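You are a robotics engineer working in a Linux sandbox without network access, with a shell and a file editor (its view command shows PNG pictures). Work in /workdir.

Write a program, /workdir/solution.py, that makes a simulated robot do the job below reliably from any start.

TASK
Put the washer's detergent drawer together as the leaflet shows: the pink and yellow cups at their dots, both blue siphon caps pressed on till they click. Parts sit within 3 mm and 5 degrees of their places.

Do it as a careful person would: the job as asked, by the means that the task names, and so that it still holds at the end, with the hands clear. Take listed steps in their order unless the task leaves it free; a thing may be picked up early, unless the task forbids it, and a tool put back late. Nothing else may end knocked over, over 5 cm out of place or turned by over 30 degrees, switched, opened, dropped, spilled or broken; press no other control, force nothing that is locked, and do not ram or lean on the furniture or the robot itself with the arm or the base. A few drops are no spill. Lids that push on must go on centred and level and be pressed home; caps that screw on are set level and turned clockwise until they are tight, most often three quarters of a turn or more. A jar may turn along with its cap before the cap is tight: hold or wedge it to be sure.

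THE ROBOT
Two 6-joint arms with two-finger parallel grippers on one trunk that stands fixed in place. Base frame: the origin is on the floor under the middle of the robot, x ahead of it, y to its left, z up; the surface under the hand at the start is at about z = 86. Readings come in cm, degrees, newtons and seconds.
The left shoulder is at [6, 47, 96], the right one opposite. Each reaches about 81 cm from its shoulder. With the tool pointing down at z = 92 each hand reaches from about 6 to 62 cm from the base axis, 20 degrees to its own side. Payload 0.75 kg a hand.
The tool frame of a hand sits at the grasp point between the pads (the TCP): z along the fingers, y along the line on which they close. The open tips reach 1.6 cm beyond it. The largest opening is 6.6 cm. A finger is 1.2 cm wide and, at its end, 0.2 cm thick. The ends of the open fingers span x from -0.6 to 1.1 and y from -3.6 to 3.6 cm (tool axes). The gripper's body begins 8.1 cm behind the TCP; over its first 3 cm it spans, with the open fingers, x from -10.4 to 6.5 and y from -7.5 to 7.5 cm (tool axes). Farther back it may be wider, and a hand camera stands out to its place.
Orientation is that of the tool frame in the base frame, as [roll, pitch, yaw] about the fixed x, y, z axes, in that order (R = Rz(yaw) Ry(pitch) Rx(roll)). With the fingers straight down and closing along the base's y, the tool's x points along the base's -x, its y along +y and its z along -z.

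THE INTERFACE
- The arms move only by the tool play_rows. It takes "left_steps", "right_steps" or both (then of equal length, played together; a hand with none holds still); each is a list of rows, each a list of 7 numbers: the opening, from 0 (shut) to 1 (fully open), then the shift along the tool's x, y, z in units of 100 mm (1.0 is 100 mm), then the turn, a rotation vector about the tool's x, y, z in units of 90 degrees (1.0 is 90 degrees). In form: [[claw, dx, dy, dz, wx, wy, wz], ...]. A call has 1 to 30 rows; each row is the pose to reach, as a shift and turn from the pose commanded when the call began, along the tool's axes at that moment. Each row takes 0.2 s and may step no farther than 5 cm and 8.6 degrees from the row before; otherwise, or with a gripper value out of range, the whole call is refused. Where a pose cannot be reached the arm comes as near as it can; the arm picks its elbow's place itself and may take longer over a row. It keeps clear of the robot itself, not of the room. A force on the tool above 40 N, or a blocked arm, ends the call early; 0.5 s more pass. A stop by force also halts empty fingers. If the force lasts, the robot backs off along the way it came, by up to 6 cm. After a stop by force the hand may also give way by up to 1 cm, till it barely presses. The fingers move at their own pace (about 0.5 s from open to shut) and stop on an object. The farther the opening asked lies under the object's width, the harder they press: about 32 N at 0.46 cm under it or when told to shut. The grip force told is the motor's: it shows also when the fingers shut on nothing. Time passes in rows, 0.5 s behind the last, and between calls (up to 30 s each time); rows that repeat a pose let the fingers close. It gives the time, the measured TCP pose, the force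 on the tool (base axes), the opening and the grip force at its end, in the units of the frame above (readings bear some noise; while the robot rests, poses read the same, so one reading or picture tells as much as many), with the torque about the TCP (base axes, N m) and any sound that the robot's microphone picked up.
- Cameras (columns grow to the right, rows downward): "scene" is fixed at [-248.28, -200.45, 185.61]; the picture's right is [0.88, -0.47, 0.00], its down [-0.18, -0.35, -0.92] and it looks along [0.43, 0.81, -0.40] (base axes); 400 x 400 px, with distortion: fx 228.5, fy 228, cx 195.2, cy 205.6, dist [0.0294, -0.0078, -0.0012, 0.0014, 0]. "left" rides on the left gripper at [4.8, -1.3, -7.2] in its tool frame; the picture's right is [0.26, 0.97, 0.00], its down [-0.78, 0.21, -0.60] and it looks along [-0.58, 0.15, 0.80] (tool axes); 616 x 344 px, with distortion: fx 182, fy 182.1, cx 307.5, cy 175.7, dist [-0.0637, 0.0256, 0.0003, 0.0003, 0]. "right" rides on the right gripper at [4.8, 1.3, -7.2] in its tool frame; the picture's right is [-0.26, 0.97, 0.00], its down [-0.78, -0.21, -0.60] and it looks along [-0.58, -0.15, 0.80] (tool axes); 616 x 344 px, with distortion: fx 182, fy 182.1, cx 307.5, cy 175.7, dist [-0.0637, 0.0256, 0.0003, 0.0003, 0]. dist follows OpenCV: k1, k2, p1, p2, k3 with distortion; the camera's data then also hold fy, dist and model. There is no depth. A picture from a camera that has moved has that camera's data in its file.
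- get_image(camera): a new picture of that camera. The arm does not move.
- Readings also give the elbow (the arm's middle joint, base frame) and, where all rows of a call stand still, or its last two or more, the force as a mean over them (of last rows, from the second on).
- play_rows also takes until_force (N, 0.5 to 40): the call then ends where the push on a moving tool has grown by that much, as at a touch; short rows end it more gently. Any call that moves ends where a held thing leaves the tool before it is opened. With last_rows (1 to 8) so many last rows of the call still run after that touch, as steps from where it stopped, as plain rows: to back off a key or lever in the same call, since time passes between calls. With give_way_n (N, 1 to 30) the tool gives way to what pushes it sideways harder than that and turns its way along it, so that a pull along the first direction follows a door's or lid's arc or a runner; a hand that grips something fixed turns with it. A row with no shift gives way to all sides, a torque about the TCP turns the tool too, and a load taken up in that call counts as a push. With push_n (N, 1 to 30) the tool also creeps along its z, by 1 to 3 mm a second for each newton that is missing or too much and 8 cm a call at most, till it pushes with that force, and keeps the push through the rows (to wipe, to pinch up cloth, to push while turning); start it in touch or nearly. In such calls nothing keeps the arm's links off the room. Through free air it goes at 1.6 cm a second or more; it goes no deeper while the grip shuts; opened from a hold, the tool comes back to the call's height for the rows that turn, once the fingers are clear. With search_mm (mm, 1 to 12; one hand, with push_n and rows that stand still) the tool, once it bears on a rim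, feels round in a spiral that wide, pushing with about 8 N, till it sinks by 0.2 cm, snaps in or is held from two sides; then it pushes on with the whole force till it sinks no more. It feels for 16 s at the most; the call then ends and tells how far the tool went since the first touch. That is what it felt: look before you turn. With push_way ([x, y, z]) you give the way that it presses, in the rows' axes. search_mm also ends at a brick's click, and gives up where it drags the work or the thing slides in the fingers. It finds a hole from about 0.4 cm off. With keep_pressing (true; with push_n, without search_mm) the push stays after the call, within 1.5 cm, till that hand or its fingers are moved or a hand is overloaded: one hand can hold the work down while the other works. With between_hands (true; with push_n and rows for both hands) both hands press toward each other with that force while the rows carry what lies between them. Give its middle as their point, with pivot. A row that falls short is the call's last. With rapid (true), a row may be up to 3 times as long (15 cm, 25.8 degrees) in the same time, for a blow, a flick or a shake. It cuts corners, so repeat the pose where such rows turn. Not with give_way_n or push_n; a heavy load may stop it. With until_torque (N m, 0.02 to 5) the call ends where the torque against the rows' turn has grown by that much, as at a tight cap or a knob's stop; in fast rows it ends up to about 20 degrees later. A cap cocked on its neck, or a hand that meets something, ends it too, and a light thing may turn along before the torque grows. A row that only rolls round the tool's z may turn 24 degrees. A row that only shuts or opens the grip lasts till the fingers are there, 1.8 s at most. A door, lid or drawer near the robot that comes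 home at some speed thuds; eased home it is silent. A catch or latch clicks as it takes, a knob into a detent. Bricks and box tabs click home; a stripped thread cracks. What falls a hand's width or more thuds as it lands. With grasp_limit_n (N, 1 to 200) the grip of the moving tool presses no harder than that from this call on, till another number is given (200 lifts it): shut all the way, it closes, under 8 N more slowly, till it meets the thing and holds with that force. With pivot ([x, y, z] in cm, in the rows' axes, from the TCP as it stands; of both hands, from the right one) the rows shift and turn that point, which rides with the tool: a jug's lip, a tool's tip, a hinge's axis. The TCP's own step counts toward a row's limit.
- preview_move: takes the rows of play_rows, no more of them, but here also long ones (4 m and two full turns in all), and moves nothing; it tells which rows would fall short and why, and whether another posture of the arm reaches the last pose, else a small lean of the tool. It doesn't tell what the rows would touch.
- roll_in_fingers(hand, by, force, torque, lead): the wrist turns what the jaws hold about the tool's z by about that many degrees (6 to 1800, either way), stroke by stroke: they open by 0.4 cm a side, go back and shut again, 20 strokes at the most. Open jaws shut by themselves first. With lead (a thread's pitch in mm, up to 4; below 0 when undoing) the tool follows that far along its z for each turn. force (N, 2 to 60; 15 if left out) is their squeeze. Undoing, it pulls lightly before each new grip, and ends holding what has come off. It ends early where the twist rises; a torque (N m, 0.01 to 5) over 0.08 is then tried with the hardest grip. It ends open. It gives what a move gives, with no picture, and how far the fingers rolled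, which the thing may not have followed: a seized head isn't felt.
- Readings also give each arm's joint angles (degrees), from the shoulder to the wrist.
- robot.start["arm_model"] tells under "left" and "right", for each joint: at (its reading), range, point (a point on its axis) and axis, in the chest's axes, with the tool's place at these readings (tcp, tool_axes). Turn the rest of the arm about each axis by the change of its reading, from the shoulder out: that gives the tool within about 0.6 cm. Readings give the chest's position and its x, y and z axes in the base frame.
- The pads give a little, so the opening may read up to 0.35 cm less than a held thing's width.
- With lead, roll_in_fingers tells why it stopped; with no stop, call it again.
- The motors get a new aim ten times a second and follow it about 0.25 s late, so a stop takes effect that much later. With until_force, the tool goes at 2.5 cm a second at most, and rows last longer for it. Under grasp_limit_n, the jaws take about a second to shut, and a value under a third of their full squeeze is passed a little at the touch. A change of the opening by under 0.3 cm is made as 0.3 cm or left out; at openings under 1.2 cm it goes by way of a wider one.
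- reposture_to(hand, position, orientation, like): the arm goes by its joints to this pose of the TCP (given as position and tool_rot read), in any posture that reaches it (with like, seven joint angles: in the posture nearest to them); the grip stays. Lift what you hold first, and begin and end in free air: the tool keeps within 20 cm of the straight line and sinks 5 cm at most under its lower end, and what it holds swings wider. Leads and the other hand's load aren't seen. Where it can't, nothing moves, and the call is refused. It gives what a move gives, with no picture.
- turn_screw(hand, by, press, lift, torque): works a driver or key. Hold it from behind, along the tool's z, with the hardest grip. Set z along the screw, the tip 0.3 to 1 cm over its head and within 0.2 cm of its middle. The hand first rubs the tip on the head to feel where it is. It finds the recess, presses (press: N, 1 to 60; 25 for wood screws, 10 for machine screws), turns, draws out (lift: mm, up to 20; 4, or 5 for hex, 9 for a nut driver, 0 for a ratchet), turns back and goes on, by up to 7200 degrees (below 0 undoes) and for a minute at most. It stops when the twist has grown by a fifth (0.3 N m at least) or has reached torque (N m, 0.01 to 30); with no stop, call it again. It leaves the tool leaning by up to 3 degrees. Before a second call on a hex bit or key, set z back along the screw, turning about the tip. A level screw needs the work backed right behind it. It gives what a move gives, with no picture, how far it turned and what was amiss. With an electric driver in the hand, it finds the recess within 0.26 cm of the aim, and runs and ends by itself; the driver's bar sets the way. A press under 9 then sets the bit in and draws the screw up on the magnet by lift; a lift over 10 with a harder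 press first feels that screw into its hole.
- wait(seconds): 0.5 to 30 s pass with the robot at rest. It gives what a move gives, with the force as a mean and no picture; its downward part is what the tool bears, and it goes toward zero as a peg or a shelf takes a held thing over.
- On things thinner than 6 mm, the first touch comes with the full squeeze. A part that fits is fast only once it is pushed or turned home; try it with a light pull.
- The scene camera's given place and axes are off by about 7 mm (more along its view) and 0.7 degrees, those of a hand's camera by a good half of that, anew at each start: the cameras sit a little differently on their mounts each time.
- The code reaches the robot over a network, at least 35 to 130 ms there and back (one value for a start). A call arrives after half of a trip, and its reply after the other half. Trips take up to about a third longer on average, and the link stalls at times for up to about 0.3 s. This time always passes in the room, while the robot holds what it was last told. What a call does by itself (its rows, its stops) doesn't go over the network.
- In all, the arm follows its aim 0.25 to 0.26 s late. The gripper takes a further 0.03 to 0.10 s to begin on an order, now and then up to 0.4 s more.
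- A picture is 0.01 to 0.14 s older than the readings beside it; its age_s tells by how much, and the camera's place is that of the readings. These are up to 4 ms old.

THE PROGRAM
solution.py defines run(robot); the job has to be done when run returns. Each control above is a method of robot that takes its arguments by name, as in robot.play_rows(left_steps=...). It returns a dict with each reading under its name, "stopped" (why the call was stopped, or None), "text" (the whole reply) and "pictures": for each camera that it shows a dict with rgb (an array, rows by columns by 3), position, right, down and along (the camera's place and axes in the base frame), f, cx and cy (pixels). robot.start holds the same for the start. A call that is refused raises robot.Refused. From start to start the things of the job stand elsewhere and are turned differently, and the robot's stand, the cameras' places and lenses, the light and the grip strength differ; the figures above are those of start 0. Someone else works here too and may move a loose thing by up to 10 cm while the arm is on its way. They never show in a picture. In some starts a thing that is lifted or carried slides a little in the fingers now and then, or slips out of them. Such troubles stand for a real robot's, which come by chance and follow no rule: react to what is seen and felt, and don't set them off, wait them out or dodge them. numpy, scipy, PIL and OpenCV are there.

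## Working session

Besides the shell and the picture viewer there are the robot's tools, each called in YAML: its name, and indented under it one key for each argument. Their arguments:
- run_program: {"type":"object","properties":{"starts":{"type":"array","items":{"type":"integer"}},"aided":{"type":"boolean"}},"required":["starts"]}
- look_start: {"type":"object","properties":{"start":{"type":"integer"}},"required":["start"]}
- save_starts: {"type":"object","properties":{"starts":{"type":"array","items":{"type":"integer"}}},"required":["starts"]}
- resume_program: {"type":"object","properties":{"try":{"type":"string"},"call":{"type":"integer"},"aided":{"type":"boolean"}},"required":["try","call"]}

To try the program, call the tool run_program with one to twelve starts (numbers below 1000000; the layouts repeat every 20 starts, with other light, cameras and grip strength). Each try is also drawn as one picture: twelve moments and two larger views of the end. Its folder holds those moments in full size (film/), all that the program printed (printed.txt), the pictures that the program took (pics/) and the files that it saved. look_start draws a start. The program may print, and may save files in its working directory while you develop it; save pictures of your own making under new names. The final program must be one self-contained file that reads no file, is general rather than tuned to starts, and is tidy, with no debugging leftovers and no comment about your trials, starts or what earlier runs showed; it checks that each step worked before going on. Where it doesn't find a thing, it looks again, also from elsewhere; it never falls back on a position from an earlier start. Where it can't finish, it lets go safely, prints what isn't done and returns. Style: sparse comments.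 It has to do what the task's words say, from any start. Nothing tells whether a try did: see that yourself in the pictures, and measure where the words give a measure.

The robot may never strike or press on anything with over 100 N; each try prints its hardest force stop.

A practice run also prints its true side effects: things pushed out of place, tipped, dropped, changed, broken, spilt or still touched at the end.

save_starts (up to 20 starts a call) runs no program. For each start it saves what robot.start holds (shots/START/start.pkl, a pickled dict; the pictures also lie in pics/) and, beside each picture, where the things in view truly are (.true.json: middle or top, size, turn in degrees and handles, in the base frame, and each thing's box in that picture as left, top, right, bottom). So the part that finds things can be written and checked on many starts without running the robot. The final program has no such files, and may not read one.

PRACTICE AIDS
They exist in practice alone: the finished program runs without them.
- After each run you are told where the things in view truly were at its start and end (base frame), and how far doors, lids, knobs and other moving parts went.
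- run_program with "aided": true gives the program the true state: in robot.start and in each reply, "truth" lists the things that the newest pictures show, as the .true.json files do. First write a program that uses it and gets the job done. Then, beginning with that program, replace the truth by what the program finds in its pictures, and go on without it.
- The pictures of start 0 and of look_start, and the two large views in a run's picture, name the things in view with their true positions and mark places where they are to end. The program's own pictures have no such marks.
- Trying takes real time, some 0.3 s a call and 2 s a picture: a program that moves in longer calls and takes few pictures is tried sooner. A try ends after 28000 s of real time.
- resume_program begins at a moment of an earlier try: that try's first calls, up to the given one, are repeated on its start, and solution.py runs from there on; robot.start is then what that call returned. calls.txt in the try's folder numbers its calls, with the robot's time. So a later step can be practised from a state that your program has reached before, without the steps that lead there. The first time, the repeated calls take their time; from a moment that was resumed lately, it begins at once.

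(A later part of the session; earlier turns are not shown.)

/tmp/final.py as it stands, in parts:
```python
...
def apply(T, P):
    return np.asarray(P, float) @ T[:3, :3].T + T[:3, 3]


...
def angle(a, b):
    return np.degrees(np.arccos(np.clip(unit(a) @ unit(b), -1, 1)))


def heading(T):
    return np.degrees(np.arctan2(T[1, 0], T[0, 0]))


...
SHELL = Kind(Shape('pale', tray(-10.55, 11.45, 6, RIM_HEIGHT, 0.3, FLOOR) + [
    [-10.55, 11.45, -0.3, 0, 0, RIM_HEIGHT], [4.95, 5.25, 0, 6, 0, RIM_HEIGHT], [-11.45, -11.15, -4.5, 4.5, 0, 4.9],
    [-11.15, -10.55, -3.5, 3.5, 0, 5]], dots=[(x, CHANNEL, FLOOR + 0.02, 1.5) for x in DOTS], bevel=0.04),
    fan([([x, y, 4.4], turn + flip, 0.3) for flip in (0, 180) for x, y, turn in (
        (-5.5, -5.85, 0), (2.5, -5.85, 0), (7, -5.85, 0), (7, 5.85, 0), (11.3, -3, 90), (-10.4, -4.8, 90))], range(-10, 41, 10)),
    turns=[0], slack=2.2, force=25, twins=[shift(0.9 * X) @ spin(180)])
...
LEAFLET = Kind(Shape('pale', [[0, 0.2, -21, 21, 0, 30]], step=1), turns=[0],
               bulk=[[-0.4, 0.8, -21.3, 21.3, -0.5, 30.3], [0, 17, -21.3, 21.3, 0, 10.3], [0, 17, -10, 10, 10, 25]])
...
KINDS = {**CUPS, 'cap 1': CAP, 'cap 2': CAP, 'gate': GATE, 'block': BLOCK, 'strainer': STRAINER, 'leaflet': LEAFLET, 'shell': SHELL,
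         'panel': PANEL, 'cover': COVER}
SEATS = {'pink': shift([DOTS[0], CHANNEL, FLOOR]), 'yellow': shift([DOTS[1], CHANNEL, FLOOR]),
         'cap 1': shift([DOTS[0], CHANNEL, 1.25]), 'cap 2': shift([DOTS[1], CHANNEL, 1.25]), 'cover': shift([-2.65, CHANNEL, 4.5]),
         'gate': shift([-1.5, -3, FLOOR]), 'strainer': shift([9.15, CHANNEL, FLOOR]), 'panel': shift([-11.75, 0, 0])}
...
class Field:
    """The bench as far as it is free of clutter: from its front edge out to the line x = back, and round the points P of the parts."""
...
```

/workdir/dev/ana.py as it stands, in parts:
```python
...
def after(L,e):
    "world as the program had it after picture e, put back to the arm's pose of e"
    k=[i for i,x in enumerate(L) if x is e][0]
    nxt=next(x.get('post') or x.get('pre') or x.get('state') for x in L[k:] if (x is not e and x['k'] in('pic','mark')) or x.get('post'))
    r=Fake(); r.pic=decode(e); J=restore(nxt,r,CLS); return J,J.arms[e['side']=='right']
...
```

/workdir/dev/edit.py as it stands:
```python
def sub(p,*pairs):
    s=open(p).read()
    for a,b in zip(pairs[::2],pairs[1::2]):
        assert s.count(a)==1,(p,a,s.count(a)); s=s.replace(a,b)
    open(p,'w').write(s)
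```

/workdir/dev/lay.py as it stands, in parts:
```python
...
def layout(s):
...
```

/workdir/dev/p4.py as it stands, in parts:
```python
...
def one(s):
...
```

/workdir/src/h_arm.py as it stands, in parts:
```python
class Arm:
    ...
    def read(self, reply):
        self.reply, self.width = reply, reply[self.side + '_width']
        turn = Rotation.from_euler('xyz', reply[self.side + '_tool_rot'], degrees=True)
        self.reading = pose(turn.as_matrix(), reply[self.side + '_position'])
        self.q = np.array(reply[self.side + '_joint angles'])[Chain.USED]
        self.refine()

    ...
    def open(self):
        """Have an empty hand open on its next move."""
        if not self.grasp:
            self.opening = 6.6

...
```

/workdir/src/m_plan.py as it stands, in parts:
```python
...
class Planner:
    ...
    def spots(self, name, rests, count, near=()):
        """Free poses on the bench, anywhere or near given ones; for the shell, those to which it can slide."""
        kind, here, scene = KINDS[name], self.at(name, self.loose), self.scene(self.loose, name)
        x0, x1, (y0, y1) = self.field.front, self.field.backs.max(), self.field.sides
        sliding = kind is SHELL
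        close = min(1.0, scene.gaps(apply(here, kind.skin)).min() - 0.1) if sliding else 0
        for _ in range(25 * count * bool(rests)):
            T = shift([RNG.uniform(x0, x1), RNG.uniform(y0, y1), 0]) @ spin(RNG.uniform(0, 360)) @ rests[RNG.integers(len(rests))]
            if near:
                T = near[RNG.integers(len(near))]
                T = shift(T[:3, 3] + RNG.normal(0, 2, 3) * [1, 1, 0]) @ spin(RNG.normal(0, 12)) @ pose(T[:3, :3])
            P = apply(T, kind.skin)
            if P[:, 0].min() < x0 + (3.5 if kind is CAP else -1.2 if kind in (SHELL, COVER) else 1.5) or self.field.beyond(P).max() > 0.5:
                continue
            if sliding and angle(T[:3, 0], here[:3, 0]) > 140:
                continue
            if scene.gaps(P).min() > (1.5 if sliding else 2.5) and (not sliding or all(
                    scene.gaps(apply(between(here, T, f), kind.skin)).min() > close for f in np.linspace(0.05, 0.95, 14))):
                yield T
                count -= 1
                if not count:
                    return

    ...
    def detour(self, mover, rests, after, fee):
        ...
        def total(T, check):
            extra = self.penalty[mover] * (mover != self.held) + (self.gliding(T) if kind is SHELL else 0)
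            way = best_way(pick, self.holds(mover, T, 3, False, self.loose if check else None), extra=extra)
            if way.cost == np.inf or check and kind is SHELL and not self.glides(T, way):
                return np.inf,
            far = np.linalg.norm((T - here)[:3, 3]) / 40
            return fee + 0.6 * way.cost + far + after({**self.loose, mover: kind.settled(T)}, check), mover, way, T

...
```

View /workdir/dev/v.png

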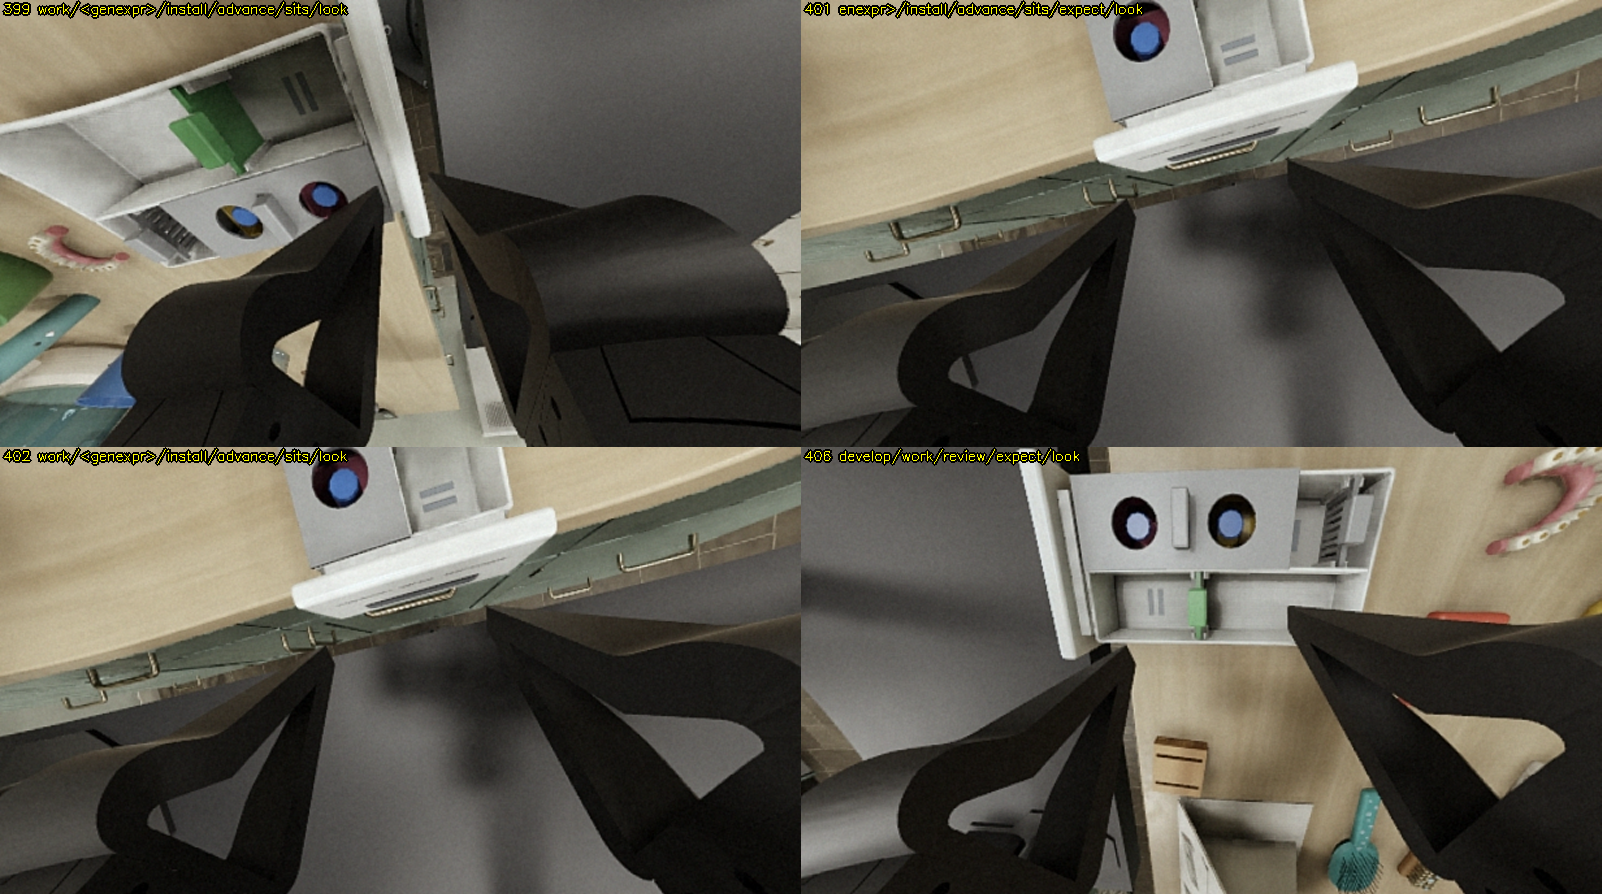

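```bash
cd /workdir && export OMP_NUM_THREADS=1 && cat dev/p4.py; cat dev/lay.py | head -40 | cut -c1-200
```

```text
exec(open('dev/lay.py').read())
import multiprocessing as mp
FLIP=len(sys.argv)>2
SEAT={'pink':shift((DOTS[0],CHANNEL,FLOOR)),'yellow':shift((DOTS[1],CHANNEL,FLOOR)),'cap 1':shift((DOTS[0],CHANNEL,1.2)),'cap 2':shift((DOTS[1],CHANNEL,1.2)),'cover':shift((-2.65,CHANNEL,4.65)),'gate':shift((-1.55,-3,FLOOR)),'strainer':shift((9.15,CHANNEL,FLOOR)),'panel':shift((-11.75,0,0))}
AR=tuple(ARMS); SEAT=SEATS
for a in AR: a.grasp=None
def one(s):
    Lo=layout(s); t0=time.time()
    if s==2: Lo['cover']=(COVER,at(56.6,-8.8,-89))
    loose={n.replace('cap','cap '):T for n,(k,T) in Lo.items()}
    for n in loose:
        if FLIP and n[:3]=='cap' and tipped(loose[n])>45: loose[n]=CAP.settled(loose[n]@shift(3.7*Z)@pose(rot(Y,180)))
    P=np.vstack([apply(T,k.skin) for n,(k,T) in Lo.items() if n!='leaflet']); field=(P[:,0].min()-float(os.environ.get("EDGE",0)),P[:,0].max(),P[:,1].min(),P[:,1].max()+5)
    seated={}; out=f'{s:2d}'
    for n in SEAT:
        if n not in loose: continue
        out+=f' |{n[:2]}'
        for k in range(5):
            try: m,w,G=Planner(AR,loose,seated,{k:v for k,v in SEAT.items() if k not in seated},field,{k:0 for k in KINDS}).choose(n)
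            except Trouble: out+=' FAIL'; break
            tl=angle(w.tools[1][:3,2],-Z)
            if G is None: out+=f' {w.arm.side[0]}{w.cost:.1f}/{tl:.0f}'; break
            out+=f' [{m[:2]} {w.arm.side[0]}{w.cost:.0f}'+(f' {G[0,3]:.0f},{G[1,3]:.0f},{heading(G):.0f}' if m=='shell' else f' {w.grasp.tilt}'+'e'*(w.grasp.width==3.7))+']'; loose[m]=KINDS[m].settled(G)
        del loose[n]; seated[n]=SEAT[n]
    return out+f' t{time.time()-t0:.0f}'
if __name__=='__main__':
    with mp.Pool(2) as p:
        for o in p.imap(one,range(20) if len(sys.argv)<2 or sys.argv[1]=='all' else map(int,sys.argv[1].split(','))): print(o)
exec(open('dev/meas.py').read())
KIND={'detergent drawer shell':('shell',SHELL),'softener cup':('pink',CUPS['pink']),'bleach cup':('yellow',CUPS['yellow']),'cup cover':('cover',COVER),'front panel':('panel',PANEL),'siphon cap':('cap'
def true_pose(o):
    n,k=KIND[o['name']]; x,y,z=o['centre']
    if n=='leaflet': return at(x,y,o['yaw']+90,0)@pose(rot(Y,30),[-9.65,0,86.5])
    if n=='cap' and o['tilt']>45: return at(x,y,o['yaw'],0)@k.rests[1]
    return at(x,y,o['yaw'],o['foot_top_z'][0])
def layout(s):
    d={}
    for c in ('left','right','scene'):
        for o in json.load(open(f'shots/{s}/pics/000_{c}.true.json'))['things']:
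            if o['name'] in KIND: d[(o['name'],tuple(o['centre']))]=o
    out={}
    for o in d.values():
        n,k=KIND[o['name']]
        if n=='cap': n+='1' if 'cap1' not in out else '2'
        out[n]=(k,true_pose(o))
    out.setdefault('cover',(COVER,at(56,-11,-90))); out.setdefault('leaflet',(LEAFLET,at(43,-40,0,0)@pose(rot(Y,30),[-9.65,0,86.5])))
    return out
class A_: pass
ARMS=[]
st=pickle.load(open('shots/0/start.pkl','rb'))
for sd in ('left','right'):
    a=A_(); a.side=sd; a.chain=Chain(st['arm_model'][sd],st['chest position']); ARMS.append(a)
```

```bash
cd /workdir && export OMP_NUM_THREADS=1 && python - <<'E'
exec(open('dev/edit.py').read())
s=open('dev/p4.py').read()
s=s.replace('field=(P[:,0].min()-float(os.environ.get("EDGE",0)),P[:,0].max(),P[:,1].min(),P[:,1].max()+5)',"field=Field(22.3+5*round((apply(loose['leaflet'],LEAFLET.middle)[0]-LX)/5),apply(loose['shell'],SHELL.skin)[:,0].max(),P)")
s=s.replace("def one(s):","LX=apply(layout(9)['leaflet'][1],LEAFLET.middle)[0]\ndef one(s):").replace("{k:0 for k in KINDS}","{k:np.zeros((2,len(v.grasps))) for k,v in KINDS.items()}")
s=s.replace("out=f'{s:2d}'","out=f'{s:2d} e{field.front:.0f}'; tot=0").replace("if G is None: out+=f' {w.arm.side[0]}{w.cost:.1f}/{tl:.0f}'; break","if G is None: out+=f' {w.cost:.0f}'; tot+=w.cost; break")
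s=s.replace("out+=f' |{n[:2]}'","out+=' |'").replace("""out+=f' [{m[:2]} {w.arm.side[0]}{w.cost:.0f}'+(f' {G[0,3]:.0f},{G[1,3]:.0f},{heading(G):.0f}' if m=='shell' else f' {w.grasp.tilt}'+'e'*(w.grasp.width==3.7))+']'""","""out+=(f' [{G[0,3]:.0f},{G[1,3]:.0f},{heading(G):.0f}]' if m=='shell' else '*')""")
s=s.replace("return out+f' t{time.time()-t0:.0f}'","return out.replace('| ','|')+f' ={tot:.0f}'")
open('dev/p6.py','w').write(s)
sub('src/m_plan.py','''            if sliding and angle(T[:3, 0], here[:3, 0]) > 140:
''','''            if sliding and (angle(T[:3, 0], here[:3, 0]) > 140 or (T @ SEATS['panel'])[0, 3] < x0 + 2):
''')
E
timeout 570 python dev/p6.py all 2>&1 | tail -22
```

```text
(no output)
```

```bash
cd /workdir && export OMP_NUM_THREADS=1 && timeout 3000 python -u dev/p6.py all > dev/p6.txt 2>&1; cat dev/p6.txt
```

```text
Still running in the background as job /tmp/bash_jobs.1000/2523a14187f3 (pid 15669).
```

```bash
cd /workdir && cat dev/p6.txt
```

```text
 0 e27 |0 |0 |* 0 |* 0 |[33,6,87] 2 |2 |6 |0 =11
 1 e22 |0 |0 |* 0 |* 0 |2 |0 |0 |3 =7
 2 e32 |1 |2 |* 1 |* 1 |* 1 |4 |[42,8,-122] 1 |[47,6,-170]* [46,4,-160] [44,5,-167] [45,8,-29] =11
 3 e22 |0 |0 |* 0 |** 0 |* 0 |4 |6 |4 =15
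 4 e32 |2 |[49,26,-40] 0 |* 0 |1 |* 0 |[46,5,-10] 2 |[42,13,-63] 6 |[46,7,18] 1 =13
 5 e22 |0 |0 |0 |* 0 |[31,10,-108] 6 |1 |0 |[33,12,120] 2 =10
 6 e27 |1 |2 |** 0 |* 1 |[38,2,-178] 2 |2 |0 |[32,7,92] 0 =9
 7 e22 |2 |0 |* 1 |* 0 |5 |2 |4 |2 =16
 8 e22 |1 |1 |* 0 |* 1 |[27,5,-90] 3 |1 |0 |[35,6,44] 0 =6
 9 e22 |0 |1 |* 0 |** 0 |[34,8,171] 3 |3 |0 |6 =14
10 e22 |0 |1 |* 0 |** 0 |[29,6,-88] [35,10,137] 4 |1 |3 |3 =12
11 e27 |0 |1 |* 0 |* 0 |* 5 |1 |2 |* 0 =9
12 e27 |1 |1 |** 0 |* 1 |* 1 |4 |[38,8,-120] 0 |[36,8,107] 2 =10
13 e22 |1 |1 |* 0 |* 1 |[33,1,180] 1 |1 |0 |3 =7
14 e27 |1 |[45,4,-87] 3 |** 0 |** 1 |[39,2,152] 1 |2 |1 |2 =12
15 e22 |0 |0 |0 |** 0 |[28,8,-93] 7 |3 |2 |5 =17
16 e22 |0 |0 |0 |* 0 |[27,6,-91] 6 |1 |0 |5 =13
17 e22 |0 |1 |* 0 |** 0 |[28,6,-91] 4 |1 |0 |[35,7,47] 0 =8
18 e22 |0 |1 |0 |* 0 |* 1 |1 |3 |[36,10,19] 1 =7
19 e32 |1 |2 |** 0 |* 1 |* 1 |2 |[48,15,-29] 4 |5 =16
```

```bash
cd /workdir && export OMP_NUM_THREADS=1 && python - <<'E'
exec(open('dev/edit.py').read())
sub('src/m_plan.py','''            if sliding and (angle(T[:3, 0], here[:3, 0]) > 140 or (T @ SEATS['panel'])[0, 3] < x0 + 2):
''','''            if sliding and angle(T[:3, 0], here[:3, 0]) > 140:
''')
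sub('src/m_plan.py','''            return fee + 0.6 * way.cost + far + after(''','''            overhang = max(0, self.field.front + 2 - (T @ SEATS['panel'])[0, 3]) * (kind is SHELL)
            return fee + 0.6 * way.cost + far + overhang + after(''')
E
grep -n "overhang" src/m_plan.py | awk '{print length}'; timeout 560 python -u dev/p6.py 2,2,2,4,13,17,19,8
```

```text
102
130
 2 e32 |1 |2 |* 1 |* 1 |* 1 |4 |[42,8,-114] 1 |[45,11,19] 3 =14
 2 e32 |1 |2 |* 1 |* 1 |* 1 |4 |[42,8,-114] 1 |[45,11,19] 3 =14
 2 e32 |1 |2 |* 1 |* 1 |* 1 |4 |[44,8,-138] 1 |[38,9,87] 3 =14
 4 e32 |2 |[49,26,-39] 0 |* 0 |1 |[44,7,18] 9 |[46,6,-8] 3 |[44,12,-60] 6 |[46,8,-10] 2 =23
13 e22 |1 |1 |* 0 |* 1 |[34,3,-14] 3 |0 |2 |1 =9
17 e22 |0 |1 |* 0 |** 0 |[33,5,179] 2 |2 |0 |6 =12
19 e32 |1 |2 |** 0 |* 1 |* 1 |2 |[48,16,-42] 4 |5 =16
 8 e22 |1 |1 |* 0 |* 1 |[36,4,-1] 3 |1 |6 |0 =13
```

```bash
cd /workdir && export OMP_NUM_THREADS=1 && python dev/final.py && python -c "import solution" && grep -n "#" solution.py | cut -c1-170; grep -nE "truth|open\(|pickle|print\(|import " solution.py | cut -c1-140; sed -n 1,30p solution.py; sed -n '/^class Grasp/,/^class Belief/p' solution.py
```

```text
unused in outline {'eye'}
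once: []
1979 lines, longest 153
302:        if colour == 'blue':  # the glossy cap takes on the colour round it, but stays the bluer of the two
353:        J = np.c_[self.J, self.sort == OUTLINE]  # last unknown: by how many pixels blur swells the silhouette
595:        self.score = self.lead = 0  # lead: evidence against its look-alike pose
654:    GIVE = np.array([0.18, 0.18, 0.165, 0.36, 0.36, 0])  # degrees per N m
1041:    floor = 0.65 if kind is STRAINER else 0.4  # the strainer's slots show what is behind it
1:from collections import namedtuple
2:from contextlib import suppress
3:from copy import copy
4:from functools import lru_cache
5:from itertools import chain as chain_of, islice
7:import numpy as np
8:import cv2
9:from scipy.linalg import block_diag
10:from scipy.spatial.transform import Rotation
813:    def open(self):
1363:        arm.open()
1409:            arm.open()
1970:            print(f'The {name} {doubt}.')
1973:            print('Not done:', ', '.join(left) + '.', *[f'Last trouble: {text}.' for text in self.troubles[-1:]])
1975:            print('All parts are fitted.')
from collections import namedtuple
from contextlib import suppress
from copy import copy
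from functools import lru_cache
from itertools import chain as chain_of, islice

import numpy as np
import cv2
from scipy.linalg import block_diag
from scipy.spatial.transform import Rotation

X, Y, Z = np.eye(3)
RNG = np.random.default_rng(0)


def unit(v):
    v = np.asarray(v, float)
    return v / (np.linalg.norm(v, axis=-1, keepdims=True) + 1e-12)


def rot(axis, degrees):
    return cv2.Rodrigues(np.asarray(axis, float) * np.radians(degrees))[0]


def pose(R=np.eye(3), t=(0, 0, 0)):
    T = np.eye(4)
    T[:3, :3], T[:3, 3] = R, t
    return T


class Grasp:
    """Where the tool is in a part's frame, leaning by tilt about the line on which the fingers close."""

    def __init__(self, point, turn, width, tilt, twist=0, shallow=0, fee=0):
        R = rot(Z, turn) @ rot(Y, 180 - tilt) @ rot(Z, twist)
        self.point, self.width, self.tilt, self.fee = np.array(point, float), width, tilt, fee
        self.tool = pose(R, self.point - R @ (PAD + shallow * Z))

    def rolled(self, roll):
        """The tool leaning across the fingers as well; the part swings into line as it is lifted."""
        axis = unit(np.cross(self.tool[:3, 1], Z))
        lift = 0.5 * (self.width + 1) * abs(np.sin(np.radians(roll)))
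        return shift(self.point + lift * Z) @ pose(rot(axis, roll)) @ shift(-self.point) @ self.tool


def fan(grips, tilts=range(-20, 46, 5), **options):
    return [Grasp(*grip, tilt, **options) for grip in grips for tilt in tilts]


class Kind:
    """A sort of part: its shape, its grasps, the turns that leave it the same, its look-alike poses, and how it may come to rest."""

    def __init__(self, shape, grasps=(), turns=(0, 180), slack=1.8, force=18, lying=(), toppled=(), bulk=None, twins=(), rolls=(0,)):
        self.shape, self.grasps, self.rolls, self.slack, self.force, self.twins = shape, grasps, rolls, slack, force, twins
        self.turns = [spin(t) for t in turns]
        self.bulk = shape.boxes if bulk is None else np.array(bulk, float)
        low, high = self.bulk[:, 0::2].min(0), self.bulk[:, 1::2].max(0)
        self.middle, self.radius = (low + high) / 2, np.linalg.norm(high - low) / 2
        grid = np.stack(np.meshgrid(*[np.linspace(a, b, int((b - a) / 1.3) + 2) for a, b in zip(low, high)]), -1).reshape(-1, 3)
        self.skin = grid[((grid == low) | (grid == high)).any(1)]
        self.core = np.vstack([np.stack(np.meshgrid(*[a + (b - a) * (np.arange(n) + 0.5) / n for a, b in box for n in [int((b - a) / 0.6) + 1]]),
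                                        -1).reshape(-1, 3) for box in shape.boxes.reshape(-1, 3, 2)])
        self.rests = [self.resting(R) for R in (np.eye(3), *lying, *toppled)]
        self.usual, self.drops, self.leans = 1 + len(lying), self.rests[:1], bool(toppled) and (high - low).min() < 2.5
        self.falls = self.rests[self.usual:] + [self.resting(between(np.eye(4), pose(R), 0.5)[:3, :3]) for R in toppled if self.leans]
        slants = [np.eye(3), *[rot(axis, a) for axis in (Y, X)[:1 + (len(turns) < 3)] for a in (22, 45, 68, 90)]]
        self.perches = [shift(height * Z) @ self.resting(R) for R in slants for height in np.linspace(FLOOR, RIM_HEIGHT, 4)]

    def resting(self, R):
        lowest = (self.bulk.reshape(-1, 3, 2) * R[2][:, None]).min(2).sum(1).min()
        return pose(R, [*-(R @ self.middle)[:2], BENCH - lowest])

    def laden(self, loads):
        """This kind, known which way round it is, with (kind, pose) pairs riding on it that hide some of its edges."""
        other = copy(self)
        other.shape, other.twins = copy(self.shape), ()
        corners = [apply(T, box.reshape(3, 2).T) for kind, T in loads for box in kind.shape.boxes]
        other.shape.boxes = np.vstack([self.shape.boxes, *[np.sort(c, 0).T.ravel() for c in corners]])
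        return other

    def joined(self, kind, offset):
        """This kind as it looks with another one fixed to it."""
        other = self.laden([(kind, shift(offset))])
        other.shape.edges = np.vstack([self.shape.edges, kind.shape.edges + np.pad(offset, (0, 11))])
        return other

    def nearest(self, T, other):
        """The turn that brings T closest to the other pose."""
        return max(self.turns, key=lambda turn: np.trace(inv(other) @ T @ turn))

    def grasp_like(self, tool, width):
        """The grasp of this width that is nearest to a pose of the tool in the part's frame."""
        return max((grasp for grasp in self.grasps if grasp.width == width),
                   key=lambda grasp: max(np.trace(inv(tool) @ turn @ grasp.tool) for turn in self.turns))

    def settled(self, T):
        """The pose of rest nearest to T."""
        D, rest = min(((T @ turn @ inv(rest), rest) for rest in self.rests for turn in self.turns), key=lambda pair: tipped(pair[0]))
        R = spin(heading(D)) @ rest
        return shift((apply(T, self.middle) - apply(R, self.middle)) * [1, 1, 0]) @ R


def cup(colour):
    shape = Shape(colour, tray(-2.3, 2.3, 2.8, 3.4, 0.31, 0.3), [(0, 0, 0.43, 2.4, 2.8)], bevel=0.08, corner=0.3, step=0.2)
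    rim, waist = [[([0, 0, z], 90, 4.6), ([0, 0, z], 0, 5.6)] for z in (2.75, 1.7)]
    return Kind(shape, fan(rim, range(-10, 31, 5)) + fan(waist, (-135, -105, -90, -75, -48, 48, 75, 90, 105, 135, 180), fee=3), slack=2, force=14,
                toppled=[rot(X, 90), rot(Y, 90), rot(X, 180)], twins=[spin(90)])


def plate(colour, width):
    shape = Shape(colour, [slab(0.4, width, 0, 4.5), slab(1.4, 2.8, 4.5, 5.9)], bevel=[0.03, 0.1], step=0.2)
    kind = Kind(shape, fan([([0, 0, 5.4], 90, 1.4), ([0, 0, 5.5], 0, 2.8)]) +
                fan([([0, 0, 5.4], 0, 2.8)], (-85, -45, -35, 40, 45, 65, 85), shallow=0.35, fee=2) +
                [Grasp([-0.6, 0, 5.2], turn, 1.4, 90, twist, 0.35, 5) for turn in range(-18, 19, 9) for twist in (90, -90)],
                toppled=[rot(Y, 83.7)])
    kind.rests[0], kind.drops = shift([0, 0, BENCH + 0.5]), []
    return kind


SHELL = Kind(Shape('pale', tray(-10.55, 11.45, 6, RIM_HEIGHT, 0.3, FLOOR) + [
    [-10.55, 11.45, -0.3, 0, 0, RIM_HEIGHT], [4.95, 5.25, 0, 6, 0, RIM_HEIGHT], [-11.45, -11.15, -4.5, 4.5, 0, 4.9],
    [-11.15, -10.55, -3.5, 3.5, 0, 5]], dots=[(x, CHANNEL, FLOOR + 0.02, 1.5) for x in DOTS], bevel=0.04),
    fan([([x, y, 4.4], turn + flip, 0.3) for flip in (0, 180) for x, y, turn in (
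        (-5.5, -5.85, 0), (2.5, -5.85, 0), (7, -5.85, 0), (7, 5.85, 0), (11.3, -3, 90), (-10.4, -4.8, 90))], range(-10, 41, 10)),
    turns=[0], slack=2.2, force=25, twins=[shift(0.9 * X) @ spin(180)])
CUPS = {colour: cup(colour) for colour in ('pink', 'yellow')}
CAP = Kind(Shape('blue', posts=[(0, 0, 0.935, 0, 3.7)], step=0.15),
           fan([([0, 0, 2.9], 0, 1.9)], range(-20, 31, 10)) + [Grasp([0, 0, 1.85], 0, 3.7, 90, twist, 0.2) for twist in (90, -90)] +
           fan([([0, 0, 2.9], 0, 1.9)], [50, 55, 60, 65, 70, 90, 110, -50, -55, -70, -90, -110], shallow=0.2),
           turns=range(0, 360, 15), lying=[rot(Y, -90)], force=14, bulk=[slab(1.9, 1.9, 0, 3.7)])
CAP.drops = [CAP.resting(rot(Y, 8))]
COVER = Kind(Shape('pale', [slab(15.7, 6.2, 0.7, 1), slab(1.4, 3.6, 1, 2.4)], holes=[(x, 0, 1, 1.62, 1) for x in (-3.5, 3.5)],
                   bevel=[0.04, 0.1]), fan([([0, 0, 1.95], 90, 1.4), ([0, 0, 1.95], 0, 3.6)], range(-20, 46, 5)),
             force=22, rolls=(0, -10, 10, -20, 20, -30, 30), bulk=[slab(15.7, 6.2, 0, 1), slab(1.4, 3.6, 0, 2.4)])
GATE, STRAINER = plate('green', 5.3), plate('pale', 5.6)
PANEL = Kind(Shape('pale', [[-1.17, 0.25, -7, 7, 0, 7], [0.25, 1.15, -5.28, 5.28, 5.2, 5.45], [0.25, 1.15, 3.55, 5.28, 0, 5.2],
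                            [0.25, 1.15, -5.28, -3.55, 0, 5.2], [-1.21, -1.17, -4, 4, 0.7, 2.8]], bevel=[0.22, 0.02, 0.02, 0.02, 0]),
             [Grasp([-0.45, 0, 6.6 + abs(tilt) / 300], turn, 1.4, tilt) for turn in (90, 270) for tilt in range(-20, 41, 5)] +
             [Grasp([1.05, y, 3.6], 0, 1.73, tilt, twist, 0.15, 3) for y in (-4.415, 4.415) for tilt in (-48, -70, -90) for twist in (0, 180)],
             turns=[0], slack=1.15, force=28, toppled=[rot(Y, -90), rot(Y, 90)], twins=[shift(-0.9 * X) @ spin(180)])
BLOCK = Kind(Shape('brown', [slab(8, 6.6, 0, 1.7)]), twins=[spin(90)])
LEAFLET = Kind(Shape('pale', [[0, 0.2, -21, 21, 0, 30]], step=1), turns=[0],
               bulk=[[-0.4, 0.8, -21.3, 21.3, -0.5, 30.3], [0, 17, -21.3, 21.3, 0, 10.3], [0, 17, -10, 10, 10, 25]])
LEAFLET.rests = [pose(rot(Y, 30), [-14.6, 0, BENCH + 0.5])]
KINDS = {**CUPS, 'cap 1': CAP, 'cap 2': CAP, 'gate': GATE, 'block': BLOCK, 'strainer': STRAINER, 'leaflet': LEAFLET, 'shell': SHELL,
         'panel': PANEL, 'cover': COVER}
SEATS = {'pink': shift([DOTS[0], CHANNEL, FLOOR]), 'yellow': shift([DOTS[1], CHANNEL, FLOOR]),
         'cap 1': shift([DOTS[0], CHANNEL, 1.25]), 'cap 2': shift([DOTS[1], CHANNEL, 1.25]), 'cover': shift([-2.65, CHANNEL, 4.5]),
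         'gate': shift([-1.5, -3, FLOOR]), 'strainer': shift([9.15, CHANNEL, FLOOR]), 'panel': shift([-11.75, 0, 0])}
COVERED = SHELL.joined(COVER, SEATS['cover'][:3, 3])
Entry = namedtuple('Entry', 'travel lean nod aside stops enough shy rails', defaults=(0.6, 0, False))
ENTRIES = {**{cup: Entry(4.87, 7, 0, 0.22, (1.5,)) for cup in CUPS.values()}, CAP: Entry(1.88, 0, 0, 0, (1.0,), 1.05),
           COVER: Entry(0.7, 4.5, 1.4, 0.22, (), 0.38), PANEL: Entry(5, 5.5, 0, -0.22, (2,), shy=-0.08, rails=True),
           **{kind: Entry(4.87, 7, 0, 0.22, (3.25, 1.8), rails=True) for kind in (GATE, STRAINER)}}


class Belief:
```

```bash
cd /workdir && wc -l solution.py && python -c "import solution; print('ok')" && grep -n "truth\|pickle\|open(" solution.py | head; ls runs | tail -5
```

```text
1979 solution.py
ok
813:    def open(self):
1363:        arm.open()
1409:            arm.open()
035_start116
035_start117
035_start118
035_start119
035_start123
```

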